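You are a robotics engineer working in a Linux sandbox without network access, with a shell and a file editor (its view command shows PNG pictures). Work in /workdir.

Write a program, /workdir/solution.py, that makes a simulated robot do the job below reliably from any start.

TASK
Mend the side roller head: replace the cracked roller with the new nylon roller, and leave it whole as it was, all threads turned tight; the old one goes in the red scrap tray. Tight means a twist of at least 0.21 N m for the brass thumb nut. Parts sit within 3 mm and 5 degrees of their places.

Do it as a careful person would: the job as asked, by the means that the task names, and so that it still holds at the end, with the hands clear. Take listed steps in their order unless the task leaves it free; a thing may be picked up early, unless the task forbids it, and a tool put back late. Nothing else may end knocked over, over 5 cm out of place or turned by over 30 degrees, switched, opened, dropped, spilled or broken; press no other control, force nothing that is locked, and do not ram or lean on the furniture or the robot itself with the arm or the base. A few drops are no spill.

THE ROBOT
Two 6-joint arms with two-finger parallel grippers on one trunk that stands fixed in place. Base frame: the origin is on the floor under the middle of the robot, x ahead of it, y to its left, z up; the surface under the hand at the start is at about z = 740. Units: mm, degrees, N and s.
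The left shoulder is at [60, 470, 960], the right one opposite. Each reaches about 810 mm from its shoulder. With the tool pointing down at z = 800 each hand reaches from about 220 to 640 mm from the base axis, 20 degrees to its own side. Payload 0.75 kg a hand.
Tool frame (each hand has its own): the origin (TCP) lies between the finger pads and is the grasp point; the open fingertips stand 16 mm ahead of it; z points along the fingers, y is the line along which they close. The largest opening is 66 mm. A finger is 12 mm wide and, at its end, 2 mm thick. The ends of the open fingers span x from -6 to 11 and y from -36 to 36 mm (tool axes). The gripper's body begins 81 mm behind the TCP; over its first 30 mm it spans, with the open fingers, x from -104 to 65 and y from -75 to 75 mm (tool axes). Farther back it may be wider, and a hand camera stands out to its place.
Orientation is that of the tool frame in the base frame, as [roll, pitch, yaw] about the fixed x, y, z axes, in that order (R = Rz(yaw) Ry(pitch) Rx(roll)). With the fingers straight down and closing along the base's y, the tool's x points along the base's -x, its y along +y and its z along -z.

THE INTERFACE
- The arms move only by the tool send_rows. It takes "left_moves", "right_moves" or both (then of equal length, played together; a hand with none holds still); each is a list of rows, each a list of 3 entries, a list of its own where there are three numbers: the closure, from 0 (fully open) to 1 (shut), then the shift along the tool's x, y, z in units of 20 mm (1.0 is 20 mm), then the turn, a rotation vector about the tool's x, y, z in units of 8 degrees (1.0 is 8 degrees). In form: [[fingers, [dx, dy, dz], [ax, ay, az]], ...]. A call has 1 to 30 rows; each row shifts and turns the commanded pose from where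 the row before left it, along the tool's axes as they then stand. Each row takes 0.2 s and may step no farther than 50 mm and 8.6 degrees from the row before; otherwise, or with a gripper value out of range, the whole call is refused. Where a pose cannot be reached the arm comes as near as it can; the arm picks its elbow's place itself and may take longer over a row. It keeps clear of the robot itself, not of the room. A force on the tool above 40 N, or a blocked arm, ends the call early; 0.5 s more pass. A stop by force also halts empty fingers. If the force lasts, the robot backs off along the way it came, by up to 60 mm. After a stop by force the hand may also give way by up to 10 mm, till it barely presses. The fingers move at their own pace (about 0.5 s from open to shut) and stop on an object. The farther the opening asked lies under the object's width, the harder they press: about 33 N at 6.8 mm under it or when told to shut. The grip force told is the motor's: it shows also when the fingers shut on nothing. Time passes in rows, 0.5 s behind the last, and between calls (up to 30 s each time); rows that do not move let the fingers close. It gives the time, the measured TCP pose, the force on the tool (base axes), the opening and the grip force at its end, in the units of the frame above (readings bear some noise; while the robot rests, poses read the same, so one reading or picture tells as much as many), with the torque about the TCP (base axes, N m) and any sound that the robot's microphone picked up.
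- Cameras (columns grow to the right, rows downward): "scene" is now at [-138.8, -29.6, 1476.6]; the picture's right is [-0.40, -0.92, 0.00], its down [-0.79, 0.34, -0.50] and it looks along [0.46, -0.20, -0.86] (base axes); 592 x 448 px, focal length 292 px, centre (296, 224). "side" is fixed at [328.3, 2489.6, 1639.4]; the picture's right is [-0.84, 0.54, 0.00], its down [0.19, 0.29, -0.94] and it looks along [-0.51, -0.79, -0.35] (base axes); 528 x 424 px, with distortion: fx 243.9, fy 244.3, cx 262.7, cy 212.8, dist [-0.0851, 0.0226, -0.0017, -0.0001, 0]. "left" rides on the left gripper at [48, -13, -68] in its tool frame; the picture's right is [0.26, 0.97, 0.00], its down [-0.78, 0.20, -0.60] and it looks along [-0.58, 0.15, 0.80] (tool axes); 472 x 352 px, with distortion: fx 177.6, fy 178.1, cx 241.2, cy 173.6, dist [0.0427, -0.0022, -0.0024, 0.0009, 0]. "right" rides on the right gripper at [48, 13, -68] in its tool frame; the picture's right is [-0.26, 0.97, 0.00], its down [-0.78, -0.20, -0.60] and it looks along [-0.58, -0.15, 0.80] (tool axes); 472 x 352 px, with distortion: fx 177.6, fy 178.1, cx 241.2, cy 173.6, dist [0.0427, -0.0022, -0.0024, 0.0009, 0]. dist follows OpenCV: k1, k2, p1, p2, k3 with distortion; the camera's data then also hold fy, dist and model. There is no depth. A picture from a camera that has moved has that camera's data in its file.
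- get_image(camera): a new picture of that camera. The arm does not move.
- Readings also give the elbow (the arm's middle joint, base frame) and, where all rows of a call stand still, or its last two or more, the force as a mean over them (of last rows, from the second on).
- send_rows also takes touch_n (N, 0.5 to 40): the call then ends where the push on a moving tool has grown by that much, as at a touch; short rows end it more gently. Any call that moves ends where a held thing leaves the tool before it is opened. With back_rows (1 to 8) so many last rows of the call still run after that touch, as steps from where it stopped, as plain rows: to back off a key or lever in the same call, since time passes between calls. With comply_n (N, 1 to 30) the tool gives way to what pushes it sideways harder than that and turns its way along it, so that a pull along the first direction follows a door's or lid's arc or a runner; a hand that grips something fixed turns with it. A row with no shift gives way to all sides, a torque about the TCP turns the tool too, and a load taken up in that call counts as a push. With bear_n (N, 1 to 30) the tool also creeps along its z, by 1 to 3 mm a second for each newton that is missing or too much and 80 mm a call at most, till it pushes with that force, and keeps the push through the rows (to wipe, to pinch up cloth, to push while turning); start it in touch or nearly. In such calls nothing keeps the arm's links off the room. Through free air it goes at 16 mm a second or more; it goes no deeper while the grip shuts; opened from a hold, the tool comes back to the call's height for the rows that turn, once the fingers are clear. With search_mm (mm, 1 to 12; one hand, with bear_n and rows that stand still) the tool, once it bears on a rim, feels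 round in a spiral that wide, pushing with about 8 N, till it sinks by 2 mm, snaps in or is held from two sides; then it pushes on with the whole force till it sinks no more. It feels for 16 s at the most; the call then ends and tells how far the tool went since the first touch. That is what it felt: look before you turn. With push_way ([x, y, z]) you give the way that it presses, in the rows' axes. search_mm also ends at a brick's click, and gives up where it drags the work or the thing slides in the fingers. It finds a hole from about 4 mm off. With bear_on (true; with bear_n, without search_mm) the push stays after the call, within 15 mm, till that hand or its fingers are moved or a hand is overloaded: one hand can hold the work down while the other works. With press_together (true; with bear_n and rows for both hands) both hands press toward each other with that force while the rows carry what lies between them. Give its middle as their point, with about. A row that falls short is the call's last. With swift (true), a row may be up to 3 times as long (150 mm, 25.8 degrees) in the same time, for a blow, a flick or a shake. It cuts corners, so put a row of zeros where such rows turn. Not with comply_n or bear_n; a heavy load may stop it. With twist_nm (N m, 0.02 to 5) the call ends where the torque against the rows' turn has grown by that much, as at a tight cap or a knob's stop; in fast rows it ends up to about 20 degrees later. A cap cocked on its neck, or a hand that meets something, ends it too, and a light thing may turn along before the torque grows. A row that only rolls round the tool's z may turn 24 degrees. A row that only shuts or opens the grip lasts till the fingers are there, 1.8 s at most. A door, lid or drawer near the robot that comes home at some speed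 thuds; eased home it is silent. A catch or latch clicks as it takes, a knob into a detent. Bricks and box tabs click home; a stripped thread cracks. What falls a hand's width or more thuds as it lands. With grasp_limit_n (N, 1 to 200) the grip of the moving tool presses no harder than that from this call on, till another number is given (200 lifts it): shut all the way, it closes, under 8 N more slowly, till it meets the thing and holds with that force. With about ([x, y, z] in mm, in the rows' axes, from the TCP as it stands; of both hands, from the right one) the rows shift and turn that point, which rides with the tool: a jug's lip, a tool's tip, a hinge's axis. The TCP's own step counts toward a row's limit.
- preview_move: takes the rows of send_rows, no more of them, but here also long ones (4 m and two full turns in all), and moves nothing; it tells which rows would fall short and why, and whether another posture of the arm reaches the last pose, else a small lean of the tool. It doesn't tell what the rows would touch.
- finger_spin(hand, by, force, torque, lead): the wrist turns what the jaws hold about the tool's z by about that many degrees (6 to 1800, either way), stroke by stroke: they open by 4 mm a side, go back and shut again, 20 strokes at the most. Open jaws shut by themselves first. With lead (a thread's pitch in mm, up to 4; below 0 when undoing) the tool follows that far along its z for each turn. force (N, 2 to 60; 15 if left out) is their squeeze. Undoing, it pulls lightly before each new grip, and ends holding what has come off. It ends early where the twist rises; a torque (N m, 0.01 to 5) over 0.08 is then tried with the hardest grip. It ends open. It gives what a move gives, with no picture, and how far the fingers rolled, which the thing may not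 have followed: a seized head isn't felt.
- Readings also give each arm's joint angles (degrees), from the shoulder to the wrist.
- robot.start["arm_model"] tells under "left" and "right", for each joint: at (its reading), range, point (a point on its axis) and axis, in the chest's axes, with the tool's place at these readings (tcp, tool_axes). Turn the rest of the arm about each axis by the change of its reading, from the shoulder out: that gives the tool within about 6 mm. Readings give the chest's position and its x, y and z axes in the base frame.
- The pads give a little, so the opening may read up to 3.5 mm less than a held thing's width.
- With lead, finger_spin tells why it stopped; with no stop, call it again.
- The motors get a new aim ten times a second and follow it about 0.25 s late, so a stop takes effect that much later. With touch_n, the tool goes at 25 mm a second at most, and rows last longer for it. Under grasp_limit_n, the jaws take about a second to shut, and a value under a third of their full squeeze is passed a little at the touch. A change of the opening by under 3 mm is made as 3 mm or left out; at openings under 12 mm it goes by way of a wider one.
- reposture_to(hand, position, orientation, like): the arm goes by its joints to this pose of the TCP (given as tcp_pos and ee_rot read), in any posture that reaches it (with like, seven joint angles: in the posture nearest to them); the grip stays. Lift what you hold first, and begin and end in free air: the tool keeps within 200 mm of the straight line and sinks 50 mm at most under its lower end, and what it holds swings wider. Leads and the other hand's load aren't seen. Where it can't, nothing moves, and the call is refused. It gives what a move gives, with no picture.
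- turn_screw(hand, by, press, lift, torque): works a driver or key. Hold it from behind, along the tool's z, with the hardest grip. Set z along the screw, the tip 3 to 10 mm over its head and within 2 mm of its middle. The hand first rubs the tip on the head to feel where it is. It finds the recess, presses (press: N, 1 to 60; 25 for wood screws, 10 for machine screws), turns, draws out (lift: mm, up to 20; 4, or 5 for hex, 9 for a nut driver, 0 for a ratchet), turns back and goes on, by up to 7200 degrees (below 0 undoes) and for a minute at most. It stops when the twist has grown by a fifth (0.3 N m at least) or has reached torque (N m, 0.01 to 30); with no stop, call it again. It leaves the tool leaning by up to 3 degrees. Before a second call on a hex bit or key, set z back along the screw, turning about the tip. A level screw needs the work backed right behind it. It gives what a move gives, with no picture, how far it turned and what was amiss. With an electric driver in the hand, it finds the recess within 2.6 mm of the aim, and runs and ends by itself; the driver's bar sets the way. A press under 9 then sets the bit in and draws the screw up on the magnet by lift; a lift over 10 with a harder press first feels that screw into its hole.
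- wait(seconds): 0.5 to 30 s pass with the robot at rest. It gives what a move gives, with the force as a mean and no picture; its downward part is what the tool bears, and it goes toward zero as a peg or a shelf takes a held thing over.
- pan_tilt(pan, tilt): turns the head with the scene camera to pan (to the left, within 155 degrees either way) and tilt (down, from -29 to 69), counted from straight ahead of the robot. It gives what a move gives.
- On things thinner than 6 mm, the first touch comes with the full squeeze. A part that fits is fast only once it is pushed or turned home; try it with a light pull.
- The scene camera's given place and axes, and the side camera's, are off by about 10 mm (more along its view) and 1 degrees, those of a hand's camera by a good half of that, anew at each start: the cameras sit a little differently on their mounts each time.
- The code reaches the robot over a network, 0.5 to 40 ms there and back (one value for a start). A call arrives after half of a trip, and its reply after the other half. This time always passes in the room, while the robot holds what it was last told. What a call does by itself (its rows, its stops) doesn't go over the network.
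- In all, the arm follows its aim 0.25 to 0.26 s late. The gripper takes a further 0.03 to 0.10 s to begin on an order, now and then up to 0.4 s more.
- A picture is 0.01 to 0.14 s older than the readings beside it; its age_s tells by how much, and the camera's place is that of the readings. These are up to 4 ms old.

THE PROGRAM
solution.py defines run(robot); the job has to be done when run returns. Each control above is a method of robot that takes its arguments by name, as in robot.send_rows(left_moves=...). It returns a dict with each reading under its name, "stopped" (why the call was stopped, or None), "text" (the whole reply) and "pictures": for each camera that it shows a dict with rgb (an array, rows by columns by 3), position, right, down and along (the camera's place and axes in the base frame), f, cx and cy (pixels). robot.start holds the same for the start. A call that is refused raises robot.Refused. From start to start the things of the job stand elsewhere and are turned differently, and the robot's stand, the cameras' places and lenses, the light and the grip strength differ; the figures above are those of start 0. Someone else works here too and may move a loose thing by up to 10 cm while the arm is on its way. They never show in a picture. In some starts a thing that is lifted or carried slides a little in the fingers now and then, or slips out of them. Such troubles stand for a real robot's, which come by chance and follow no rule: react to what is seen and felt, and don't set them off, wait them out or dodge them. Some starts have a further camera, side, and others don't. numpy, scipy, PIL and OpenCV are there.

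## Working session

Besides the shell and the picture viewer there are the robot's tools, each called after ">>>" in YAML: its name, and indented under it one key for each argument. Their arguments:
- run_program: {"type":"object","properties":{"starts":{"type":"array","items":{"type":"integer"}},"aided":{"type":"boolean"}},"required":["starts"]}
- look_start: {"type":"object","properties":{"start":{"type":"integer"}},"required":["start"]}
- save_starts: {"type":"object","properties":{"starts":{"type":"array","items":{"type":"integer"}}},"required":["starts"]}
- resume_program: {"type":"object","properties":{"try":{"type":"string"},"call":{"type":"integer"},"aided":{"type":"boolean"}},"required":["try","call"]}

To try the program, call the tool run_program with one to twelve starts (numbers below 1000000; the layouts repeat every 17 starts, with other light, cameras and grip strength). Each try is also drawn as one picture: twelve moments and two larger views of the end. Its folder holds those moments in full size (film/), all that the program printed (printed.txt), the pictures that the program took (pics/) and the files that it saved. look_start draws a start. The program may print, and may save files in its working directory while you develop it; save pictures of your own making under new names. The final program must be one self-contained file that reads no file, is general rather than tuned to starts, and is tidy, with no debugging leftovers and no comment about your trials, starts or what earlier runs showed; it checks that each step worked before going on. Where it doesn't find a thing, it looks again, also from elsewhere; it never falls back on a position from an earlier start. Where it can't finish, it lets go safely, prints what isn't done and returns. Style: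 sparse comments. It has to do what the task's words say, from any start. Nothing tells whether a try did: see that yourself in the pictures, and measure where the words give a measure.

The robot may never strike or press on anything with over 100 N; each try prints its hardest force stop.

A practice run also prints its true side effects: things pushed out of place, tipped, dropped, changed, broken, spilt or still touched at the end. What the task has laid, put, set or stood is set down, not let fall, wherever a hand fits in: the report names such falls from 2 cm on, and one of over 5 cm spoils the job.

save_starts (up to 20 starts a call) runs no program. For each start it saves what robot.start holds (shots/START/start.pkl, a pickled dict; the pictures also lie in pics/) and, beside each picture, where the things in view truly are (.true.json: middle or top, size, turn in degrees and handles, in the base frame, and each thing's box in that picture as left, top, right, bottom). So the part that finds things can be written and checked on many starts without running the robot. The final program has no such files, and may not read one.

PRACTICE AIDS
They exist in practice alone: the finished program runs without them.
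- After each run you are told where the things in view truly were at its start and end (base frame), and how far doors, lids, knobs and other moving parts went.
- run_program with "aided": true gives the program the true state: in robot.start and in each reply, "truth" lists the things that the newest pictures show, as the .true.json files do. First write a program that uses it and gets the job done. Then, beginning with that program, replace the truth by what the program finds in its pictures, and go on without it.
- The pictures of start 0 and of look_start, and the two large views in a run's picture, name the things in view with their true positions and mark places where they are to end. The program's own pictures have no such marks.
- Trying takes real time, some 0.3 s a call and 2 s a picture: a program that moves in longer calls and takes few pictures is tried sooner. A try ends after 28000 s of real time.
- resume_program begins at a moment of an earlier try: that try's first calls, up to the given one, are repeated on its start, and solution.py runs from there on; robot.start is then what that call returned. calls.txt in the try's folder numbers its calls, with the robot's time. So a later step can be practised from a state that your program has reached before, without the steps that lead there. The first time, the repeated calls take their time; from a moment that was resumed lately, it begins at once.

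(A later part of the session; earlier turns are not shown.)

```bash
cd /workdir && sed -n 1,480p src/d_job.py
```

```text
# ---------------------------------------------------------------- parts

PITCH = 1.25
THREAD_TOP = 112.
TIGHT, FIRM = .29, .38
OVER_HEAD, OVER_BENCH = 134., 50.
LEANS = range(-39, 46, 6)
HEAD = Box((-28, -113, 0), (28, 113, 121))
FOOT = Box((-42, -150, 0), (42, 150, 16))
LEAFLET = Box((0, -400, 0), (200, 400, 300))
BACK = 115.
PLATFORM = Box((-300, -700, 50), (190, 700, 92))
TRAY_WALLS = ([Box((x, -70, 0), (x + 3, 70, 30)) for x in (-60, 57)]
              + [Box((-60, y, 0), (60, y + 3, 30)) for y in (-70, 67)])
AIMS = [(-170, -350), (-170, -150), (-160, 50), (-160, 230), (-100, 400), (20, -420), (40, -200), (50, 0), (50, 200)]


def brass(r, g, b):
    return (r > 1.9 * b) & (g > 1.45 * b) & (g > .58 * r) & (r > 1.1 * g)


def red(r, g, b):
    return (r > 1.9 * g) & (r > 1.9 * b) & (g < 1.4 * b)


def golden(r, g, b):
    return (g > 1.4 * b) & (r < 1.8 * g)


def yellowed(r, g, b):
    return (g > 1.15 * b) & (r < 1.6 * g)


def grey(r, g, b):
    return (r < 1.3 * b) & (b < 1.3 * r)


def dark(r, g, b):
    return grey(r, g, b) & (g < 1.15)


def white(r, g, b):
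    return grey(r, g, b) & (g > 1.08)


def gripper(width):
    """Points on the hull of the fingers, the gripper's body and the camera, in the tool frame."""
    fingers = [(x, side * min(width / 2 + 2 + .43 * back, 75), 16 - back) for back in range(0, 100, 12)
               for side in (-1, 1) for x in (-2 - .37 * back, 3, 8 + .2 * back)]
    body = np.mgrid[-104:66:13, -75:76:15, -111:-80:30].reshape(3, -1).T
    camera = np.mgrid[35:66:15, -36:37:12, -55:-54].reshape(3, -1).T
    return np.vstack([fingers, body, camera])


class Part:
    """A part with its seat, the top of its post and its present pose.

    Standing, it is gripped with the fingertips `tips` above its foot, where it is `width` wide. Fallen over, it
    is gripped at the height `belt`; on its side it tilts by `side`. `looks` tests its colour against the bench's."""

    def __init__(self, name, shape, seat, rim, looks, tips, width, belt, side):
        self.name, self.shape, self.seat, self.rim, self.looks = name, shape, seat, rim, looks
        self.tips, self.width, self.belt, self.side = tips, width, belt, side
        self.pose, self.on_head = seat, True
        self.opening = min(2 * shape.hi[1] + 20, 66)

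    def grasp(self, lean):
        return shift(z=self.tips + 6) @ pointing(lean) @ shift(z=-10)

    def hold_for(self, pose, along, yaw, lean):
        """The tool's pose for shoving the part."""
        x, y, z = middle(self.shape, pose @ shift(along))
        return shift(x, y, max(z - 3, 11)) @ yawed(yaw) @ pointing(lean) @ shift(z=-10)

    def hull(self):
        return np.vstack([circle(self.shape.hi[0], height)[0][::3] for height in (0, self.shape.hi[2])])

    def ways_to_lie(self):
        on_side = [yawed(yaw) @ lying(self.shape, self.side) for yaw in range(0, 360, 30)]
        return [shift(), lying(self.shape, 180)] + on_side

    def settled(self, pose):
        """The pose split into an upright frame on the ground and the nearest attitude in which the part rests."""
        angle = min((0, self.side, 180), key=lambda angle: abs(angle - tilt(pose)))
        attitude = lying(self.shape, angle)
        centre = middle(self.shape, pose) - middle(self.shape, attitude)
        return shift(*centre) @ yawed(bearing(pose[:, 2 if angle == self.side else 0])), attitude

    def axis(self, pose):
        """The level direction across which the jaws have to close; None if any will do."""
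        return bearing(pose[:, 2]) if 30 < tilt(pose) < 150 else None

    def on_edge(self, pose):
        return False

    def least_tilt(self, held):
        """The tilt nearest to upright at which the part can be set down from this grip and will not fall back."""
        angle = np.clip(lean_in(held), LEANS[0], LEANS[-1]) - lean_in(held)
        return angle if abs(angle) < 28 else np.sign(angle) * (max(abs(angle), self.side) if abs(angle) < 108 else 180)


class Bar(Part):
    """A long part that is gripped across its width."""

    def hull(self):
        x, y, z = self.shape.hi
        return np.array([(a, b, c) for a in np.linspace(-x, x, 12) for b in (-y, y) for c in (0, z)])

    def settled(self, pose):
        return shift(*middle(self.shape, pose - shift())) @ yawed(self.axis(pose)), shift()

    def axis(self, pose):
        return bearing(pose[:, 0])

    def on_edge(self, pose):
        return abs(pose[2, 1]) > .25


def thumb_nut(name, y):
    return Part(name, NUT, shift(0, y, 105), POSTS[y], golden, tips=4, width=29, belt=10.5, side=90)


def tie_bar():
    seat = shift(z=93) @ yawed(-90)
    return Bar('tie bar', BAR, seat, max(POSTS.values()), grey, tips=4, width=28, belt=10, side=180)


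def steel_roller(y):
    return Part('steel roller', STEEL, shift(0, y, 64), POSTS[y], dark, tips=8, width=45.5, belt=22, side=77)


def nylon_roller(y):
    return Part('nylon roller', NYLON, shift(0, y, 24), POSTS[y], white, tips=27, width=42, belt=7, side=107)


class Strokes:
    """Turns a nut stroke by stroke, with the fingertips at a steady height over the tie bar.

    A nearly upright hand just rolls. One that has to lean swings about the post, in short strokes.
    Angles count clockwise from the middle of a stroke."""

    def __init__(self, arm, nut):
        self.arm, self.nut = arm, nut
        pose = arm.facing(nut.seat[:3, 3] + (9 - nut.tips) * UP)
        lean = arm.lean_for(nut, pose, pose[2, 3] + 5)
        self.rolls = lean <= 6
        self.grasp = pose @ nut.grasp(lean if self.rolls else arm.lean_for(nut, pose @ yawed(45), pose[2, 3] + 5))
        self.axis, self.half = (self.grasp[:3, 2], 160) if self.rolls else (-UP, 45)

    def pose(self, angle):
        return turn_about(apply(self.grasp, [0, 0, 10]), self.axis * angle) @ self.grasp

    def angle(self):
        return gap(self.grasp, self.arm.pose())[3:] @ self.axis

    def swing(self, start, end, pace=24, press=0., arch=0., **options):
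        """Set the fingers, then turn the hand between two angles. True if stopped early."""
        if self.rolls:
            n = int(abs(end - start) / pace) + 1
            return self.arm.rows([STILL] + [np.array([0, 0, press, 0, 0, end - start]) / n] * n, **options)
        poses = [shift(z=arch * np.sin(np.pi * t ** .7) - press * t) @ self.pose(start + (end - start) * t)
                 for t in np.linspace(0, 1, int(abs(end - start) / 7.5) + 2)]
        return self.arm.follow(poses[1:], origin=poses[0], first=[STILL], **options)

    def swing_open(self, angle):
        """A leaning hand sags as the arm draws in, so it goes back in an arch."""
        self.arm.closure, start = 1 - 42 / 66, self.angle()
        if self.swing(start, angle, arch=abs(angle - start) / 13, twist_nm=.2):
            raise Failed(f'the fingers have caught on something beside the {self.nut.name}')
        self.centre(angle)

    def centre(self, angle):
        for allowed in (2, 4, 4):
            miss = self.arm.miss(self.pose(angle)) * [1, 1, 1, 0]
            if np.linalg.norm(miss) > allowed:
                self.arm.trim(.6 * miss)

    def stroke(self, start, end, **options):
        """Go back to the start with open fingers and turn the nut to the end. True if stopped early."""
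        arm, nut = self.arm, self.nut
        self.swing_open(start)
        arm.closure = 1 - 18 / 66
        if self.swing(start, end, **options):
            arm.grip(42)
            self.centre(self.angle())
            return True
        if not arm.holds(nut):
            raise Failed(f'the fingers find no hold on the {nut.name}')
        height = np.clip(nut.pose[2, 3] + (start - end) / 360 * PITCH, nut.seat[2, 3], THREAD_TOP)
        nut.pose = shift(z=height - nut.seat[2, 3]) @ nut.seat
        return False

    def undo(self, turns):
        """Ends in the middle of a stroke, with the nut gripped."""
        for _ in range(int(np.ceil((360 * turns - self.half) / (2 * self.half)))):
            self.stroke(self.half, -self.half)
        self.stroke(self.half, 0)

    def run_down(self):
        """Turn the nut until it binds: the first turn with a light push, the last ones slowly."""
        for turned in range(0, 9 * 360, 2 * self.half):
            pace = 24 if self.nut.pose[2, 3] > self.nut.seat[2, 3] + 2.5 else 8
            if self.stroke(-self.half, self.half, pace=pace, press=2 * (turned < 360), twist_nm=.15):
                return

    def tighten(self):
        """Turn on in small steps until the nut is firm, and let go. Gives the twist that it has taken."""
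        self.stroke(-30, -22)
        felt = [0]
        while len(felt) < 15 and felt[-1] < FIRM:
            self.arm.rows([np.r_[0, 0, 0, -4 * self.arm.pose()[2, :3]], STILL])
            felt.append(self.arm.twist_felt())
        self.swing_open(0)
        return max(felt)


# ---------------------------------------------------------------- the job

class Job:
    def __init__(self, robot):
        self.robot = robot
        self.arms = self.left, self.right = Arm(robot, 'left'), Arm(robot, 'right')
        self.nuts = [thumb_nut('right thumb nut', min(POSTS)), thumb_nut('left thumb nut', max(POSTS))]
        self.bar = tie_bar()
        self.steels, self.nylons = [steel_roller(y) for y in POSTS], [nylon_roller(y) for y in POSTS]
        self.parts = self.nylons + self.steels + [self.bar] + self.nuts
        self.tray = self.active = None

    # ---- seeing

    def head_bodies(self, but=None):
        return [(BASE, shift())] + AXLES + [(p.shape, p.pose) for p in self.parts if p.on_head and p is not but]

    def platform(self, arm):
        return PLATFORM, inv(arm.head) @ shift(z=BENCH_Z)

    def loose_bodies(self, arm, but=None):
        parts = [(p.shape, p.pose) for p in self.parts if not p.on_head and p not in (but, arm.load)]
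        return parts + [self.platform(arm)]

    def covers(self, arm, T, part=None):
        """What may hide the part, or else the head, in a picture that has the head at pose T."""
        bodies = self.loose_bodies(arm, part) + (self.head_bodies(part) if part else [])
        held = [(arm.load.shape, inv(arm.mount) @ arm.held)] if arm.load else []
        return held + [(shape, T @ pose) for shape, pose in bodies]

    def observe(self, arm):
        """Take a picture; measure the held part and correct the arm's model from what shows of the head."""
        view = arm.look()
        if arm.load:
            self.measure_load(arm, view)
        T, A = arm.expect(view)
        for slide, cov in ((0, arm.cov), (14, arm.cov + PLAY)):
            fit = Fit(view, T, A @ cov @ A.T, self.head_bodies(), self.covers(arm, T), slide)
            view.anchored = fit.quality > .6 and fit.count > (120 if slide else 60) and fit.surprise < 7
            if view.anchored:
                arm.cov = cov
                arm.learn(fit.x, fit.cov, A)
                break
        view.T = inv(arm.camera(view))
        return view

    def measure_load(self, arm, view):
        """Look for the held part where it was, then where it may have slid or tipped to."""
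        yaw = .5 if arm.load.shape is BAR else .01
        slid = [twist([0, 0, z, roll, 0, 0]) @ arm.held for z in (0, 10) for roll in (0, -25, 25)]
        for guesses, slide, cov in (([arm.held], 0, spread(1.5, 1, 1.5, 2, 4, yaw)),
                                    (slid, 24, spread(5, 2, 5, 6, 10, yaw))):
            fit = max((Fit(view, inv(arm.mount) @ guess, cov, [(arm.load.shape, shift())], slide=slide)
                       for guess in guesses), key=lambda fit: fit.quality)
            if fit.quality > .55:
                arm.held = arm.mount @ fit.T
                return

    def calibrate(self, arm):
        """Measure where the hand camera really sits."""
        for aim in ((380, 250), (330, 330), (420, 200)):
            self.travel(arm, arm.vantage([aim[0], aim[1] * np.sign(arm.shoulder()[1]), 0], 260, 10))
            views = []
            for width in (18, 66):
                arm.grip(width)
                views.append(arm.look())
            arm.mount, quality = find_mount(views, arm.given)
            if quality > .8:
                return
        raise Failed(f'the {arm.side} camera does not make out its fingers')

    def find_head(self, arm, aims):
        """Look for two brass nuts at the right distance with the head's outline under them."""
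        for aim in aims:
            self.travel(arm, arm.vantage([*aim, 60], 280, 28))
            view = arm.look()
            T, eye = inv(arm.camera(view)), arm.camera(view)[:3, 3]
            nuts = [view.on_plane(T, blob.mean(0), 118) for blob in view.blobs(brass, 25)[:8]]
            for p, q in combinations(nuts, 2):
                row = (q - p) * np.sign(q[1] - p[1])
                if not 130 < np.linalg.norm(row) < 220:
                    continue
                centre = eye + ((p + q) / 2 - eye) * 170 / np.linalg.norm(row)
                fit = Fit(view, T @ shift(*centre) @ yawed(bearing(row) - 90), spread(5, 5, 8, 3, 3, 3),
                          [(shape, shift(z=-118) @ pose) for shape, pose in self.head_bodies()],
                          reaches=(8, 6, 4, 3, 2, 2))
                if fit.quality > .55:
                    arm.anchor(view, fit.T @ shift(z=-118))
                    self.travel(arm, arm.vantage([0, 0, 60], 200, 25))
                    view = self.observe(arm)
                    if view.anchored:
                        return view
                    raise Failed(f'the {arm.side} camera has lost sight of the head')
        raise Failed('the roller head is not to be seen')

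    def find_cracked(self, view):
        """The post whose nylon roller has yellowed."""
        yellow = []
        for roller in self.nylons:
            uv = outline(view, view.T @ roller.seat, [(NYLON, shift())], self.covers(self.right, view.T, roller))[1]
            r, g, b = np.median(view.colours((uv + uv.mean(0)) / 2), 0) if len(uv) > 10 else np.ones(3)
            yellow.append((r + g) / (2 * b))
        if max(yellow) < 1.2 * np.median(yellow):
            raise Failed('none of the rollers looks cracked')
        return int(np.argmax(yellow))

    def find_tray(self, arm):
        aims = [(0, -230), (0, -380), (-130, -300), (0, 230), (-180, 0)]
        aims = aims if self.tray is None else [self.tray[:2, 3]] + aims
        for _ in range(8):
            self.travel(arm, arm.vantage([*aims.pop(0), 0], 230, 20))
            view = self.observe(arm)
            for blob in view.blobs(red, 400)[:2]:
                centre, sides, angle = cv2.minAreaRect(view.on_plane(view.T, blob, 22)[:, :2].astype(np.float32))
                if 105 < min(sides) < 150 and 125 < max(sides) < 175:
                    self.tray = shift(*centre) @ yawed(angle + 90 * (sides[0] > sides[1]))
                    return
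                if 50 < min(sides) and max(sides) < 200 and np.hypot(*centre) < 500:
                    aims.insert(0, np.array(centre) + 25 * unit(centre - arm.shoulder()[:2]))
            if not aims:
                break
        raise Failed('the scrap tray is not to be seen')

    def colours_around(self, arm, view, place):
        points = apply(view.T @ place, np.vstack([circle(r, 0)[0] for r in (15, 30, 45)]))
        uv = view.pixels(points)
        return view.colours(uv[view.shows(uv) & ~covered(points, self.covers(arm, view.T))]) + 5

    def fit_part(self, arm, view, part, guess, slide):
        """How strongly the loose part shows near the guess, and its pose there.

        Toward the leaflet and the other things on the bench, the fit has to be better. The bar counts for more
        with each hole that shows, and for less on edge, where its thin side fits any single line."""
        ground, covers = part.settled(guess)[0], self.covers(arm, view.T, part)
        rocks = (12 if part.on_edge(guess) else .3, 8) if part.shape is BAR else (2, 2)
        cov = spread(5, 5, 5, *rocks, .01 if part.axis(guess) is None else 8)
        bodies = [(part.shape, inv(ground) @ guess)]
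        fit = Fit(view, view.T @ ground, cov, bodies, covers, slide)
        least = .68 if guess[0, 3] > BACK or guess[1, 3] > 350 else .6 if tilt(guess) < 45 else .45
        if (fit.quality < least or fit.count < .4 * len(silhouette(fit.T, bodies))
                or part.looks(*tints(view, fit.uv).T).mean() < .3):
            return 0, guess
        pose = inv(view.T) @ fit.T @ inv(ground) @ guess
        holes = view.holes_seen(view.T @ pose, covers) if part.shape is BAR else []
        ground, attitude = part.settled(pose)
        if abs(tilt(attitude) - tilt(pose)) < 4:
            pose = ground @ attitude
        if sum(holes) < len(holes) / 2 or not self.may_lie(arm, part, pose):
            return 0, guess
        return fit.evidence * (1 + sum(holes)) / (2 if part.on_edge(guess) else 1), pose

    def may_lie(self, arm, part, pose):
        """Whether the part would rest on something there, and not inside another thing."""
        hull = apply(pose, part.hull())
        others = [(BASE, shift())] + [(p.shape, p.pose) for p in self.parts if p is not part]
        free = clearance([middle(part.shape, pose)], others) > min(part.shape.hi[1:]) / 5
        raised = hull[hull[:, 2] > hull[:, 2].mean() - 25]
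        rests = part.settled(pose)[0][2, 3] < 14 or pose[0, 3] < 80 and self.room(arm, raised, part) < 14
        return free and rests and hull[:, 2].min() > -14 and pose[0, 3] < 260

    def fit_any_way(self, arm, view, part, guess, slide):
        """As fit_part, but the part may turn out to lie in another way than guessed."""
        if part.shape is BAR:
            others = [(pose, 0) for pose in self.bar_poses(arm, view) if apart(pose, guess) < 130]
        else:
            others = [(part.settled(guess)[0] @ way, slide) for way in part.ways_to_lie()]
        return max((self.fit_part(arm, view, part, *start) for start in [(guess, slide)] + others),
                   key=lambda fit: fit[0])

    def spot(self, arm, part, guess, fit):
        """Take a picture from close by. True if the part shows near the guess."""
        evidence, pose = fit(arm, self.observe(arm), part, guess, 18)
        if evidence > 200:
            part.pose = pose
        return evidence > 200

    def bar_poses(self, arm, view):
        """Poses for the bar that lay its holes on dark specks: flat, on edge, leaning or on top of the head."""
        slopes = [(14 + 1.3 * abs(rise), rise) for rise in range(-60, 61, 12)]
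        covers = self.covers(arm, view.T, self.bar)
        for height, rise in slopes + list(product((105, 120), (-24, -12, 0, 12, 24))):
            a, b = (view.on_plane(view.T, view.specks, z) for z in (height, height + rise))
            for i, j in np.argwhere((abs(np.linalg.norm(a[:, None] - b, axis=2) - 85) < 5) & (a[:, :1] < 200)):
                x = unit(b[j] - a[i])
                y = unit(np.cross(UP, x))
                for roll in range(-90, 91, 30) if height < 20 else (0,):
                    pose = frame(np.c_[x, y, np.cross(x, y)] @ rot([roll, 0, 0]), a[i]) @ shift(z=-12)
                    if view.holes_seen(view.T @ pose, covers).sum() > 1 and self.may_lie(arm, self.bar, pose):
                        yield pose

    def sightings(self, arm, part):
        """Take a picture from afar. Gives the poses where the part seems to lie, on the bench or on the head."""
        view = self.observe(arm)
        if part.shape is BAR:
            fits = [self.fit_part(arm, view, part, pose, 0) for pose in self.bar_poses(arm, view)]
        else:
            places = [shift(x, y) for x in range(-300, 251, 50) for y in range(-600, 501, 50)]
            places += [shift(0, y, z) for y in range(-100, 101, 50) for z in (16, 64, 105)]
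            nodes = [place @ way for place in places for way in part.ways_to_lie() if apart(place, inv(view.T)) < 380]
            fits = [self.fit_any_way(arm, view, part, guess, 6)
                    for guess in sweep(view, view.T, part.shape, nodes, self.covers(arm, view.T, part))]
        return distinct(part.shape, [fit for fit in fits if fit[0] > 200])

    def viewpoint(self, arm, part, pose):
        """A hand, this one if it can, and its pose for a close, slanting and open view of the part."""
        point, near = middle(part.shape, pose), 140 if part.shape is BAR else 85
        ways = product(self.arms, (near, near + 50, near + 120), (20, 10, 0, -20, -35), range(-120, 121, 20))
        ways = sorted(ways, key=lambda way: 60 * (way[0] is not arm) + way[1] / 2 - way[2] + abs(way[3]) / 3)
        for hand, far, lean, yaw in ways:
            tool = hand.facing(point) @ yawed(yaw) @ pointing(lean) @ shift(z=-far)
            T = inv(tool @ hand.mount)
            if (hand.stretch(tool) > 300 and self.room(hand, apply(tool, gripper(66))) > 20 and hand.suits(tool)
                    and covered(apply(T @ pose, part.hull()), self.covers(hand, T, part)).mean() < .3):
                return hand, tool
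        return arm, arm.vantage(point, 250, 3)

    def locate(self, arm, part):
        """Look closely at the loose part's last place, then all around, and closely at whatever may be it."""
        last = part.pose[:2, 3]
        guesses, ruled_out = [part.pose], []
        aims = [last + 50 * unit(arm.shoulder()[:2] - last)] + sorted(AIMS, key=lambda aim: np.hypot(*aim - last))
        while guesses or aims:
            if guesses:
                hand, tool = self.viewpoint(arm, part, guesses[0])
                self.travel(hand, tool)
                if self.spot(hand, part, guesses.pop(0), self.fit_any_way):
                    return
            else:
                point = np.r_[aims.pop(0), 0]
                hand = arm if arm.stretch(arm.facing(point) @ pointing(20)) < SPAN else self.nearer(part, shift(*point))
                self.travel(hand, hand.vantage(point, 270, 3))
                guesses = [pose for pose in self.sightings(hand, part)
                           if sum(apart(pose, other) < 20 for other in ruled_out) < 2][:3]
                ruled_out += guesses
        raise Failed(f'the {part.name} is not to be seen')

    def pose_on_post(self, arm, view, part):
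        """The part's pose if it shows on its post, straight or cocked; else None."""
        straight = [shift(z=z) @ part.seat for z in np.arange(0, part.rim - part.seat[2, 3], 6)]
        cocked = [pose @ frame(rot(v)) for pose in straight[-4:] for v in 15 * circle(1, 0)[0][::4]]
        for guesses, play, lean in ((straight, .7, 1), (cocked * (part.shape is not BAR), 2, 6)):
            cov = spread(play, play, 3, lean, lean, .5 if part.shape is BAR else .01)
            fits = [Fit(view, view.T @ guess, cov, [(part.shape, shift())], self.covers(arm, view.T, part))
                    for guess in guesses]
            for fit in sorted(fits, key=lambda fit: -fit.quality)[:1]:
                if fit.quality > .55 and apart(inv(view.T) @ fit.T, part.seat) < 2 + 2 * play:
                    return inv(view.T) @ fit.T

    def check_post(self, arm, part):
        """Look whether the part is on its post. True if it sits right down on its seat."""
        for distance, lean in ((110, 35), (150, 45)):
            self.travel(arm, arm.vantage(part.seat[:3, 3] * [1, 1, 0] + 100 * UP, distance, lean))
            pose = self.pose_on_post(arm, self.observe(arm), part)
            if pose is not None:
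                seated = pose[2, 3] < part.seat[2, 3] + 2.5 and tilt(pose) < 5
                part.pose, part.on_head = part.seat if seated else pose, True
                return seated
        part.on_head = False
        return False

    # ---- planning
```

```bash
cd /workdir && sed -n 481,939p src/d_job.py
```

```text
    def room(self, arm, points, but=None):
        """The least distance from the points to the things around. The leaflet leans back behind all the parts."""
        back = max(BACK, *(p.pose[0, 3] + 30 for p in self.parts))
        things = [(FOOT, shift()), (LEAFLET, frame(rot([0, 27, 0]), (back, 0, 0))), self.platform(arm)]
        things += [(Box((-8, -8, 0), (8, 8, top)), shift(0, y)) for y, top in POSTS.items()]
        things += [(p.shape, p.pose) for p in self.parts if p is not but] + [(wall, self.tray) for wall in TRAY_WALLS]
        return clearance(points, things)

    def turned(self, arm, part, pose):
        """An upright pose of the part, turned toward the arm as far as the part's symmetry allows."""
        ahead = arm.facing(pose[:3, 3])
        return ahead @ yawed(wrapped(bearing(pose[:, 0]) - bearing(ahead[:, 0]), 180) if part.shape is BAR else 0)

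    def nearer(self, part, pose):
        return min(self.arms, key=lambda arm: arm.stretch(self.turned(arm, part, pose) @ part.grasp(0)))

    def ease(self, arm, part, grasp):
        """The room that the open hand has at a grasp; none if the arm is ill placed for it."""
        room = self.room(arm, apply(grasp, gripper(part.opening)), part)
        return room if room and arm.suits(shift(z=20) @ grasp) else 0

    def grips(self, arm, part, pose, leans):
        """The hand's yaws and leans with which a loose part can be lifted; none under the platform or on edge."""
        if part.on_edge(pose) or apply(arm.head @ pose, part.hull())[:, 0].min() < PLATFORM.hi[0] + 5:
            return []
        axis, ahead = part.axis(pose), bearing(arm.shoulder() - pose[:3, 3])
        yaws = range(-125, 126, 25) if axis is None else [wrapped(axis - ahead), wrapped(axis - ahead + 180)]
        return list(product(yaws, leans))

    def grasp_for(self, arm, part, pose, grip):
        """The tool's pose for that grip, with the fingertips clear of the ground."""
        yaw, lean = grip
        point = apply(pose, [0, 0, part.tips + 6 if tilt(pose) < 30 else part.belt])
        yaw += bearing(arm.shoulder() - point)
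        if part.axis(pose) is not None:
            yaw += wrapped(part.axis(pose) - yaw, 180)
        grasp = shift(*point) @ yawed(yaw) @ pointing(lean) @ shift(z=-10)
        sunk = part.settled(pose)[0][2, 3] + 1 - apply(grasp, [(-2, 0, 16), (8, 0, 16)])[:, 2].min()
        return shift(z=max(sunk, 0)) @ grasp

    def tilt_after(self, arm, part, pose, grip):
        return abs(part.least_tilt(inv(self.grasp_for(arm, part, pose, grip)) @ pose))

    def plain_grip(self, arm, part, pose, least=0):
        """A grip with which this hand can go on to fit the part; None if it has to be moved or stood up first."""
        grips = sorted(self.grips(arm, part, pose, range(least, least + 17, 2)), key=lambda g: g[1] + abs(g[0]) / 5)
        return next((grip for margin in (12, 6) for grip in grips
                     if tilt(pose) < 6 and self.ease(arm, part, self.grasp_for(arm, part, pose, grip)) > margin), None)

    def any_grip(self, part):
        """The hand and grip that bring the loose part nearest to upright; None if it cannot be lifted."""
        pose = part.pose
        choices = [(arm, grip) for arm in self.arms for grip in self.grips(arm, part, pose, LEANS)]
        choices.sort(key=lambda c: 2 * self.tilt_after(c[0], part, pose, c[1]) + abs(c[1][1]) + abs(c[1][0]) / 5)
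        return next(((arm, grip) for margin in (10, 5) for arm, grip in choices
                     if self.ease(arm, part, self.grasp_for(arm, part, pose, grip)) > margin), None)

    def any_hold(self, part):
        """A hand and a way to get its fingers around the part, if only askew or off its middle."""
        turns = range(0, 360, 180 if part.shape is BAR else 30)
        alongs = range(-90, 91, 30) if part.shape is BAR else (0,)
        holds = product(alongs, [(part.axis(part.pose) or 0) + turn for turn in turns], LEANS)
        holds = sorted(holds, key=lambda hold: abs(hold[0]) / 3 + abs(hold[2]))
        for margin in (10, 5, 1):
            for hold, arm in product(holds, self.arms):
                grasp = part.hold_for(part.pose, *hold)
                if self.ease(arm, part, grasp) > margin and arm.suits(grasp @ shift(z=-55)):
                    return arm, hold
        raise Failed(f'the {part.name} lies where no hand can take it')

    def serves(self, arm, part, place, users):
        """Whether the work can go on from that place: the users take the part there, or this hand tips it further."""
        ground, attitude = part.settled(place)
        pose = ground @ attitude
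        if tilt(pose) < 1:
            return all(user.lean_for(part, self.turned(user, part, pose), 100) <= 5
                       and self.plain_grip(user, part, pose) for user in users)
        return any(self.tilt_after(arm, part, pose, grip) < tilt(pose) - 45
                   and self.ease(arm, part, self.grasp_for(arm, part, pose, grip)) > 16
                   for grip in self.grips(arm, part, pose, (LEANS[0], LEANS[-1])))

    def free_places(self, arm, part, users):
        """Poses on the bench for the held part, roomy ones first. The far right is kept for the bar."""
        attitude = lying(part.shape, part.least_tilt(arm.held))
        yaws, right = ((0,), -300) if part.shape is BAR else (range(-100, 101, 25), -120)
        near = shift(-110, right if arm is self.right else 200)
        for first, around, margin in ((right, 45, 18), (-360, 22, 8)):
            grid = [(shift(x, y), yaw) for x in range(-215, -79, 15) for y in range(first, 301, 20) for yaw in yaws]
            for spot, yaw in sorted(grid, key=lambda entry: apart(entry[0], near) + abs(entry[1]) / 3):
                place = self.turned(arm, part, spot @ yawed(90)) @ yawed(yaw) @ attitude
                if (self.room(arm, apply(place, part.hull()), part) > around
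                        and self.ease(arm, part, place @ inv(arm.held)) > margin
                        and self.serves(arm, part, place, users)):
                    yield place

    # ---- moving

    def park(self, arm):
        side = np.sign(arm.shoulder()[1])
        self.travel(arm, arm.facing(apply(inv(arm.head), [260, 350 * side, BENCH_Z + 260])) @ pointing(0))
        self.active = None

    def travel(self, arm, goal):
        """Go up, across and down to the goal. A load is carried low where nothing tall is near."""
        if self.active not in (None, arm):
            self.park(self.active)
        self.active = arm
        hull = np.vstack([gripper(arm.width)] + ([apply(arm.held, arm.load.hull())] if arm.load else []))
        path = []
        for pose in arm.between(arm.pose(), goal, 24):
            points = apply(pose, hull)
            tall = (HEAD.distance(points * [1, 1, 0]) < 40) | (apply(arm.head, points)[:, 0] < PLATFORM.hi[0] + 10)
            rise = (np.where(tall | (not arm.load), OVER_HEAD, OVER_BENCH) - points[:, 2]).max()
            if arm.load and not path and rise > 0:
                path.append(shift(z=min(rise, 16)) @ pose)
            path.append(arm.within_reach(shift(z=rise) @ pose) if rise > 0 else pose)
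        if arm.go(*path, goal):
            raise Failed(f'the {arm.side} arm has met something on its way')

    def clasp(self, arm, part):
        """Shut the fingers on the part. False if they do not hold it."""
        arm.grip(0)
        if arm.holds(part):
            arm.take_on(part, inv(arm.pose()) @ part.pose)
        else:
            arm.grip(part.opening)
        return arm.load is part

    def let_go(self, arm, pose, on_head=False):
        part, arm.load = arm.load, None
        part.pose, part.on_head = pose, on_head
        arm.grip(part.opening)

    def rise(self, arm, height):
        arm.go(arm.within_reach(shift(z=height) @ arm.pose()), step=12)

    def reach_for(self, arm, part, grasp):
        """Bring the open fingers down around a part on the head."""
        over = max(part.rim, part.pose[2, 3] + part.shape.hi[2]) - apply(grasp, [0, 0, 16])[2]
        self.travel(arm, arm.within_reach(shift(z=over + 50) @ grasp))
        arm.grip(part.opening)
        self.observe(arm)
        arm.go(shift(z=max(over + 12, 24)) @ grasp, step=12)
        if not self.observe(arm).anchored:
            raise Failed(f'the {arm.side} camera has lost sight of the head')
        arm.go(arm.above(grasp, 20), step=8, lead=1)
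        if not arm.glide(grasp):
            raise Failed(f'something is in the way of the {part.name}')

    def draw_off(self, arm, part):
        """Lift the held part straight up off its post."""
        pose = upright(arm.pose() @ arm.held)
        clear = shift(*(part.seat - pose)[:2, 3], part.rim + 14 - pose[2, 3]) @ pose @ inv(arm.held)
        for _ in range(4):
            arm.go(clear, step=6)
            if (arm.pose() @ arm.held)[2, 3] > part.rim + 6:
                self.observe(arm)
                return
        self.let_go(arm, part.seat, True)
        raise Failed(f'the {part.name} does not come off its post')

    def take_off(self, arm, part):
        band = shift(z=part.tips + 10)
        pose = self.turned(arm, part, part.pose @ band) @ inv(band)
        lean = arm.lean_for(part, pose, part.rim + 20)
        for _ in range(3):
            self.reach_for(arm, part, pose @ part.grasp(lean))
            if self.clasp(arm, part):
                return self.draw_off(arm, part)
        raise Failed(f'the fingers find no hold on the {part.name}')

    def close_in(self, arm, part, plan, back):
        """Bring the open fingers around a loose part, from so far back. The plan gives the grasp for its pose.

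        False if the part is not where it was seen, or if something is in the way."""
        before = part.pose
        self.travel(arm, shift(*back) @ plan(before))
        arm.grip(part.opening)
        if not self.spot(arm, part, before, self.fit_part) or apart(before, part.pose) > 12:
            return False
        grasp = plan(part.pose)
        arm.go(shift(*back / 2) @ grasp, step=8, lead=1)
        arm.go(grasp, step=5, lead=1, touch_n=12)
        return arm.miss(grasp)[2] > -5

    def pick_up(self, arm, part, grip):
        """True if the loose part comes up in the fingers."""
        if not (self.close_in(arm, part, lambda pose: self.grasp_for(arm, part, pose, grip), 40 * UP)
                and self.clasp(arm, part)):
            return False
        pose = arm.pose() @ arm.held
        for _ in range(3):
            arm.go(shift(z=30) @ (upright(pose) if part.shape is BAR else pose) @ inv(arm.held), step=10)
            if (arm.pose() @ arm.held)[2, 3] > pose[2, 3] + 10:
                self.observe(arm)
                return True
        self.let_go(arm, pose)
        return False

    def shove(self, part):
        """Slide a part along the bench to where there is most room. A bar that stands on edge is pushed over."""
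        arm, hold = self.any_hold(part)
        back = -55 * part.hold_for(part.pose, *hold)[:3, 2]

        def room_after(way):
            return sum(min(self.ease(arm, part, shift(*way * far) @ arm.pose()),
                           self.room(arm, apply(part.pose, part.hull()) + way * far, part)) for far in (15, 30, 45, 60))

        def slide(ways, far):
            before = arm.pose()
            arm.go(shift(*far * max(ways, key=room_after)) @ before, step=6, lead=1, touch_n=15)
            part.pose = shift(*(arm.pose() - before)[:2, 3]) @ part.pose

        if self.close_in(arm, part, lambda pose: part.hold_for(pose, *hold), back):
            width = arm.grip(0)
            slide(circle(1, 0)[0], 60)
            arm.grip(part.opening)
            if part.shape is BAR and width < 20:
                self.rise(arm, 21 - (arm.pose() @ arm.tip())[2, 3])
                slide([arm.pose()[:3, 1], -arm.pose()[:3, 1]], 45)
        arm.go(shift(*back) @ arm.pose(), step=10)

    def lower(self, arm, pose, within=2.):
        """Lower the held part toward the pose until it bears on something; give its height over the pose."""
        height = (arm.pose() @ arm.held)[2, 3] - pose[2, 3]
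        for _ in range(6):
            touched = arm.go(shift(z=-8) @ pose @ inv(arm.held), step=4, lead=0, touch_n=4)
            before, height = height, (arm.pose() @ arm.held)[2, 3] - pose[2, 3]
            if touched and height < within or before - height < 1:
                break
        return height

    def set_down(self, arm, place, ground=None, slack=9):
        """Stand the held part at the place. False if the ground there has another colour or lies higher."""
        self.travel(arm, shift(z=45) @ place @ inv(arm.held))
        view = self.observe(arm)
        if ground and ground(*self.colours_around(arm, view, place).T).mean() < .85:
            return False
        arm.go(shift(z=6 + slack) @ place @ inv(arm.held), step=10)
        if self.lower(arm, place, 4) > slack:
            self.rise(arm, 30)
            return False
        self.let_go(arm, arm.pose() @ arm.held)
        self.rise(arm, 45)
        return True

    def put_aside(self, arm, users=()):
        """A part that touches down early at one place after another hangs lower in the fingers than thought."""
        part = arm.load
        taken = []
        for place in self.free_places(arm, part, users):
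            if any(apart(place, other) < 50 for other in taken):
                continue
            if self.set_down(arm, place, slack=9 + 8 * len(taken)):
                return
            taken.append(place)
        raise Failed(f'there is no room on the bench for the {part.name}')

    def slip_on(self, arm, part, rest):
        """Put the held part over its post and lower it to the height where it rests."""
        seat, enough = self.turned(arm, part, part.seat), max(2, (part.rim - rest) / 10)
        rim, bottom = shift(z=part.rim - seat[2, 3]) @ seat, shift(z=rest - seat[2, 3]) @ seat
        aside = shift(y=-2 * arm.mount[1, 3] * (part.shape is BAR))
        for _ in range(4):
            self.travel(arm, arm.within_reach(shift(z=45) @ rim @ inv(arm.held) @ aside))
            self.observe(arm)
            arm.go(arm.above(rim @ inv(arm.held), 26), step=10)
            if not self.observe(arm).anchored:
                continue
            arm.glide(rim @ inv(arm.held), 4)
            height = self.lower(arm, bottom)
            for _ in range(3):
                if height < enough:
                    break
                arm.rows([STILL] * 5, bear_n=5, search_mm=3, push_way=(-arm.pose()[2, :3]).tolist())
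                before, height = height, self.lower(arm, bottom)
                if before - height < 2 or apart(arm.pose() @ arm.held, seat) > 8:
                    break
            if height < enough and apart(arm.pose() @ arm.held, seat) < 8:
                return
            self.draw_off(arm, part)
        raise Failed(f'the {part.name} does not go onto its post')

    def reach_for_nut(self, arm, nut):
        """The hand stops a little high, as it settles once the wrist turns."""
        strokes = Strokes(arm, nut)
        self.reach_for(arm, nut, shift(z=4) @ strokes.grasp)
        return strokes

    def unscrew(self, arm, nut):
        """Ends with the nut gripped and lifted to the tip of its post."""
        strokes = self.reach_for_nut(arm, nut)
        for turns in (max(THREAD_TOP - nut.pose[2, 3], 0) / PITCH + .7, 1, 1, 2, 2):
            strokes.undo(turns)
            before = arm.pose()
            arm.go(shift(z=13) @ before, step=5, touch_n=10)
            if arm.pose()[2, 3] > before[2, 3] + 2:
                return arm.take_on(nut, inv(before) @ nut.pose)
        raise Failed(f'the {nut.name} does not come off')

    def screw_down(self, arm, nut):
        """True if the nut has taken the twist."""
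        strokes = self.reach_for_nut(arm, nut)
        strokes.run_down()
        felt = strokes.tighten()
        self.rise(arm, 45)
        return felt > TIGHT

    # ---- the steps

    def make_handy(self, arm, part, least=0):
        """Find a loose part, and move it or tip it until it stands where this hand can take it. Gives that grip."""
        for _ in range(8):
            self.locate(arm, part)
            grip = self.plain_grip(arm, part, part.pose, least)
            if grip:
                return grip
            helper, grip = self.any_grip(part) or (None, None)
            if helper is None:
                self.shove(part)
            elif self.pick_up(helper, part, grip):
                self.put_aside(helper, [arm])
        raise Failed(f'the {part.name} does not come to stand within reach')

    def take(self, arm, part, least=0):
        if part.on_head:
            return self.unscrew(arm, part) if part.shape is NUT else self.take_off(arm, part)
        if not any(self.pick_up(arm, part, self.make_handy(arm, part, least)) for _ in range(5)):
            raise Failed(f'the fingers find no hold on the {part.name}')

    def lay_ready(self, part):
        """Get the part off the head and onto a free place where the hand that is to fit it can take it."""
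        arm = self.nearer(part, part.seat)
        if not part.on_head:
            self.make_handy(arm, part)
            if self.room(arm, apply(part.pose, part.hull()), part) > 20 and not self.in_tray(part):
                return
        self.take(arm, part)
        self.put_aside(arm, [arm])

    def in_tray(self, part):
        return (abs(middle(part.shape, inv(self.tray) @ part.pose)) < (50, 60, 40)).all()

    def scrap(self, part):
        arm = self.nearer(part, part.seat)
        if not part.on_head:
            self.locate(arm, part)
            if self.in_tray(part):
                return
        self.find_tray(arm)
        self.take(arm, part)
        if not self.set_down(arm, arm.facing(self.tray[:3, 3] + 4 * UP), red):
            raise Failed('the scrap tray is not free below the hand')
        self.locate(arm, part)
        if not self.in_tray(part):
            raise Failed(f'the {part.name} is not in the scrap tray')

    def fit_on(self, part):
        arm = self.nearer(part, part.seat)
        rest = THREAD_TOP if part.shape is NUT else part.seat[2, 3]
        if not part.on_head or part.pose[2, 3] > rest + 2.5 or tilt(part.pose) > 5:
            self.take(arm, part, arm.lean_for(part, self.turned(arm, part, part.seat), part.rim + 26))
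            self.slip_on(arm, part, rest)
            self.let_go(arm, shift(z=rest - part.seat[2, 3]) @ part.seat, True)
            self.rise(arm, part.rim + 45 - rest - part.tips)
        tight = part.shape is not NUT or self.screw_down(arm, part)
        if not self.check_post(arm, part):
            if part.shape is NUT and part.on_head and tight:
                self.unscrew(arm, part)
            raise Failed(f'the {part.name} does not sit on its seat')
        if not tight:
            raise Failed(f'the {part.name} is not tight')

    def survey(self):
        self.calibrate(self.left)
        self.calibrate(self.right)
        view = self.find_head(self.right, [(470, -80), (470, -200), (450, 50), (380, -120), (560, -120), (470, -320)])
        post = self.find_cracked(view)
        self.old, self.new, self.steel = self.nylons[post], nylon_roller(list(POSTS)[post]), self.steels[post]
        self.old.name, self.old.looks = 'cracked roller', yellowed
        self.new.name, self.new.on_head, self.new.pose = 'new nylon roller', False, shift(-100, 200)
        self.find_tray(self.right)
        self.left.head = self.right.head
        self.find_head(self.left, [(0, 0), (0, -70), (-50, 40), (50, -20)])
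        self.parts.append(self.new)

    def steps(self):
        right_nut, left_nut = self.nuts
        return [('lay the new roller ready', self.lay_ready, self.new),
                ('take off the left thumb nut', self.lay_ready, left_nut),
                ('take off the right thumb nut', self.lay_ready, right_nut),
                ('take off the tie bar', self.lay_ready, self.bar),
                ('take off the steel roller', self.lay_ready, self.steel),
                ('put the cracked roller in the scrap tray', self.scrap, self.old),
                ('fit the new roller', self.fit_on, self.new),
                ('refit the steel roller', self.fit_on, self.steel),
                ('refit the tie bar', self.fit_on, self.bar),
                ('refit and tighten the right thumb nut', self.fit_on, right_nut),
                ('refit and tighten the left thumb nut', self.fit_on, left_nut)]

    # ---- troubles

    def free_hand(self):
        """Set down what the working hand still holds, or note where it lost it, and bring the hand clear.

        Low on a post the fingers may have shut on the post itself, so there they do not pull."""
        arm = self.active
        if arm is None:
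            return
        part, arm.load = arm.load, None
        arm.rows([STILL] * 3)
        if part:
            pose = arm.pose() @ arm.held
            if arm.pinches():
                arm.load, arm.pinch = part, arm.width
                if apart(pose, part.seat) > 12 or pose[2, 3] > part.rim:
                    return self.put_aside(arm)
                self.lower(arm, shift(z=part.seat[2, 3] - pose[2, 3]) @ pose)
            arm.load, part.pose = None, shift(z=-pose[2, 3]) @ upright(pose)
        arm.grip(arm.width + 10)
        self.rise(arm, max(OVER_HEAD + 10 - (arm.pose() @ arm.tip())[2, 3], 5))
        arm.grip(66)

    def attempt(self, step, *parts):
        """Do a step. After a failure, look whether its part is on its post and try again."""
        for tries in range(6):
            try:
                if tries:
                    self.free_hand()
                    for part in parts:
                        if apart(part.pose, part.seat) < 40:
                            self.check_post(self.nearer(part, part.seat), part)
                return step(*parts)
            except (Failed, self.robot.Refused) as failure:
                trouble = failure
        raise trouble

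    def withdraw(self):
        self.free_hand()
        if self.active:
            self.park(self.active)


def run(robot):
    job, steps = Job(robot), None
    try:
        job.attempt(job.survey)
        steps = job.steps()
        while steps:
            job.attempt(*steps[0][1:])
            steps.pop(0)
        print('The roller is replaced and the head is whole again.')
    except (Failed, robot.Refused) as trouble:
        left = '; '.join(step[0] for step in steps) if steps else 'the whole job'
        print(f'Stopped because {trouble}. Not done: {left}.')
    try:
        job.attempt(job.withdraw)
    except (Failed, robot.Refused) as trouble:
        print(f'The hands are not clear because {trouble}.')
```

```bash
cd /workdir && cat mk.sh mks.sh; ls dev tmp runs | head -200; cat dev/ed.py dev/sum.py dev/t.sh dev/f.sh; cat dev/patch.py
```

```text
#!/bin/bash
# mk.sh "run prefixes to resume from" [until]
cd /workdir; cat src/*.py dev/harness.py dev/patch.py dev/trace.py > solution.py
echo "FROM,STEP,CALL0,UNTIL='$1',0,0,${2:-12}" >> solution.py
python -m pyflakes solution.py 2>/dev/null | head; python -c "import ast;ast.parse(open('solution.py').read())"
#!/bin/bash
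# mks.sh "run prefixes to resume from" plan [0: stop after one]
cd /workdir; cat src/*.py dev/harness.py dev/patch.py dev/trace.py dev/stress.py > solution.py
echo "FROM,STEP,CALL0,UNTIL,PLAN='$1',0,0,${3:-12},'$2'" >> solution.py
python -c "import ast;ast.parse(open('solution.py').read())"
dev:
base0.py
common.py
e1.py
e2.py
e3.py
e4.py
e5.py
e6.py
e7.py
e8.py
ed.py
f.sh
geo.py
harness.py
lift.py
patch.py
probe.py
ps.py
sheet.py
slips.py
st.sh
stress.py
sum.py
t.sh
trace.py
vs.py
x1.py

runs:
002_start0
003_start0
003_start1
003_start12
003_start13
003_start14
003_start8
004_start0
005_start0
006_start0
007_start0
008_start0
009_start0
010_start0
011_start0
012_start0
013_start0
014_start0
015_start2
015_start5
015_start6
015_start9
016_start5
016_start6
017_start5
018_start0
019_start0
020_start0
021_start1
021_start2
021_start5
021_start6
021_start7
021_start9
022_start6
023_start1
024_start6
025_start0
025_start10
025_start11
025_start16
025_start3
025_start4
025_start7
025_start8
026_start1
026_start10
026_start12
026_start13
026_start14
026_start15
026_start16
026_start18
026_start20
026_start3
026_start5
026_start7
027_start14
028_start5
029_start3
030_start14
031_start5
032_start3
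033_start10
034_start10
035_start1
035_start10
035_start12
035_start14
035_start16
035_start19
035_start2
035_start21
035_start22
035_start3
035_start5
035_start7
036_start3
037_start23
037_start24
037_start25
037_start26
037_start27
037_start28
037_start29
037_start30
037_start31
037_start32
037_start33
037_start36
038_start23
039_start23
039_start35
039_start40
039_start50
039_start57
040_start34
040_start37
040_start38
040_start39
040_start41
040_start42
040_start43
040_start44
040_start45
040_start52
040_start53
040_start74
041_start102
041_start103
041_start104
041_start105
041_start106
041_start107
041_start108
041_start109
041_start110
041_start111
041_start112
041_start113
042_start102
042_start106
042_start111
043_start111
044_start102
045_start106
046_start114
046_start115
046_start116
046_start117
046_start118
046_start119
046_start120
046_start121
046_start122
046_start123
046_start124
046_start125
047_start116
048_start115
049_start117
050_start1
050_start2
050_start5
050_start7
051_start46
051_start47
051_start48
051_start49
051_start51
051_start56

tmp:
a.py
after.py
all.py
att.py
b.py
ba.py
both.py
cmd.py
cov.py
d1.py
d2.py
d3.py
e1.py
e2.py
e3.py
e36.py
e37.py
def sub(path, old, new):
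    s=open(path).read(); assert s.count(old)==1, (path, old[:60], s.count(old)); open(path,'w').write(s.replace(old,new))
def between(path, a, b, new):
    s=open(path).read(); i=s.index(a); j=s.index(b,i); open(path,'w').write(s[:i]+new+s[j:])
G='/workdir/src/a_geo.py'; S='/workdir/src/b_see.py'; A='/workdir/src/c_arm.py'; J='/workdir/src/d_job.py'; T='/workdir/dev/trace.py'
import sys,glob,re,os
for d in sorted(sum([glob.glob(f'runs/{a}*') for a in sys.argv[1:]],[]),key=lambda d:(d[:8],int(d.split('start')[1]))):
    if not os.path.exists(d+'/out.txt'): print(d,'no out'); continue
    L=open(d+'/out.txt').read().splitlines(); done=any('ALL DONE' in l for l in L)
    cp=[re.search(r't=(\d+).*checkpoint (\S+) call (\d+)',l).groups() for l in L if '== checkpoint' in l]
    print('##',d[5:],'DONE' if done else 'NOT DONE',' '.join(f'{b}:{c}' for a,b,c in cp),'searches',sum('first touch' in l for l in L),[l for l in L if l.startswith('[')][-1].split(']')[0])
    n=0
    for l in L:
        odd='NOTE' in l and not any(k in l for k in('force on the tool changed by as much','first touch','torque against'))
        if 'FAILED TRY' in l or odd or l.startswith('<run_path>') or re.match(r'\w+Error',l) or ('glide' in l or 'clasp' in l or 'set_down' in l) and '-> False' in l:
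            n+=1
            if n<9: print('   ',re.sub(r'; the commanded.*|r=\d+','',re.sub(r'\s+',' ',l))[:150])
    if n>=9: print('    ...',n)
#!/bin/bash
# t.sh run from to [width]: trace lines between two calls
awk -v a=$2 -v b=$3 '/^\[/{n=substr($1,2)+0} n>=a&&n<=b' runs/$1/out.txt | sed -E "s/ r=[0-9]+\]/]/; s/the force on the tool changed by as much as was asked[^}]*/touch/; s/; the commanded pose[^}]*//; s/ +/ /g; s/\[ /[/g; s/ \]/]/g" | cut -c1-${4:-200}
f () 
{ 
    dev/t.sh $1 $2 $3 ${4:-150} | grep -vE "observe|checkpoint|NOTE|lower|let_go|close_in|clasp|glide" | sed -E 's/ (part|head) q[0-9].*//; s/ F\[.*//; s/steel roller/steel/; s/new nylon roller/new/'
}
def patch_job(job):
    for p in job.parts + job.nylons + job.steels + job.nuts + [job.bar]:
        ref = thumb_nut('', 85) if p.shape is NUT else tie_bar() if p.shape is BAR else steel_roller(0) if p.shape is STEEL else nylon_roller(0)
        for k in ('belt', 'side', 'opening', 'tips', 'width'): setattr(p, k, getattr(ref, k))
    for p in job.steels: p.looks = dark
    job.bar.__class__ = Bar
    for a in job.arms: a.__dict__.setdefault('pinch', a.width)
    if hasattr(job, 'new') and job.new not in job.parts: job.parts.append(job.new)
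    return job
```

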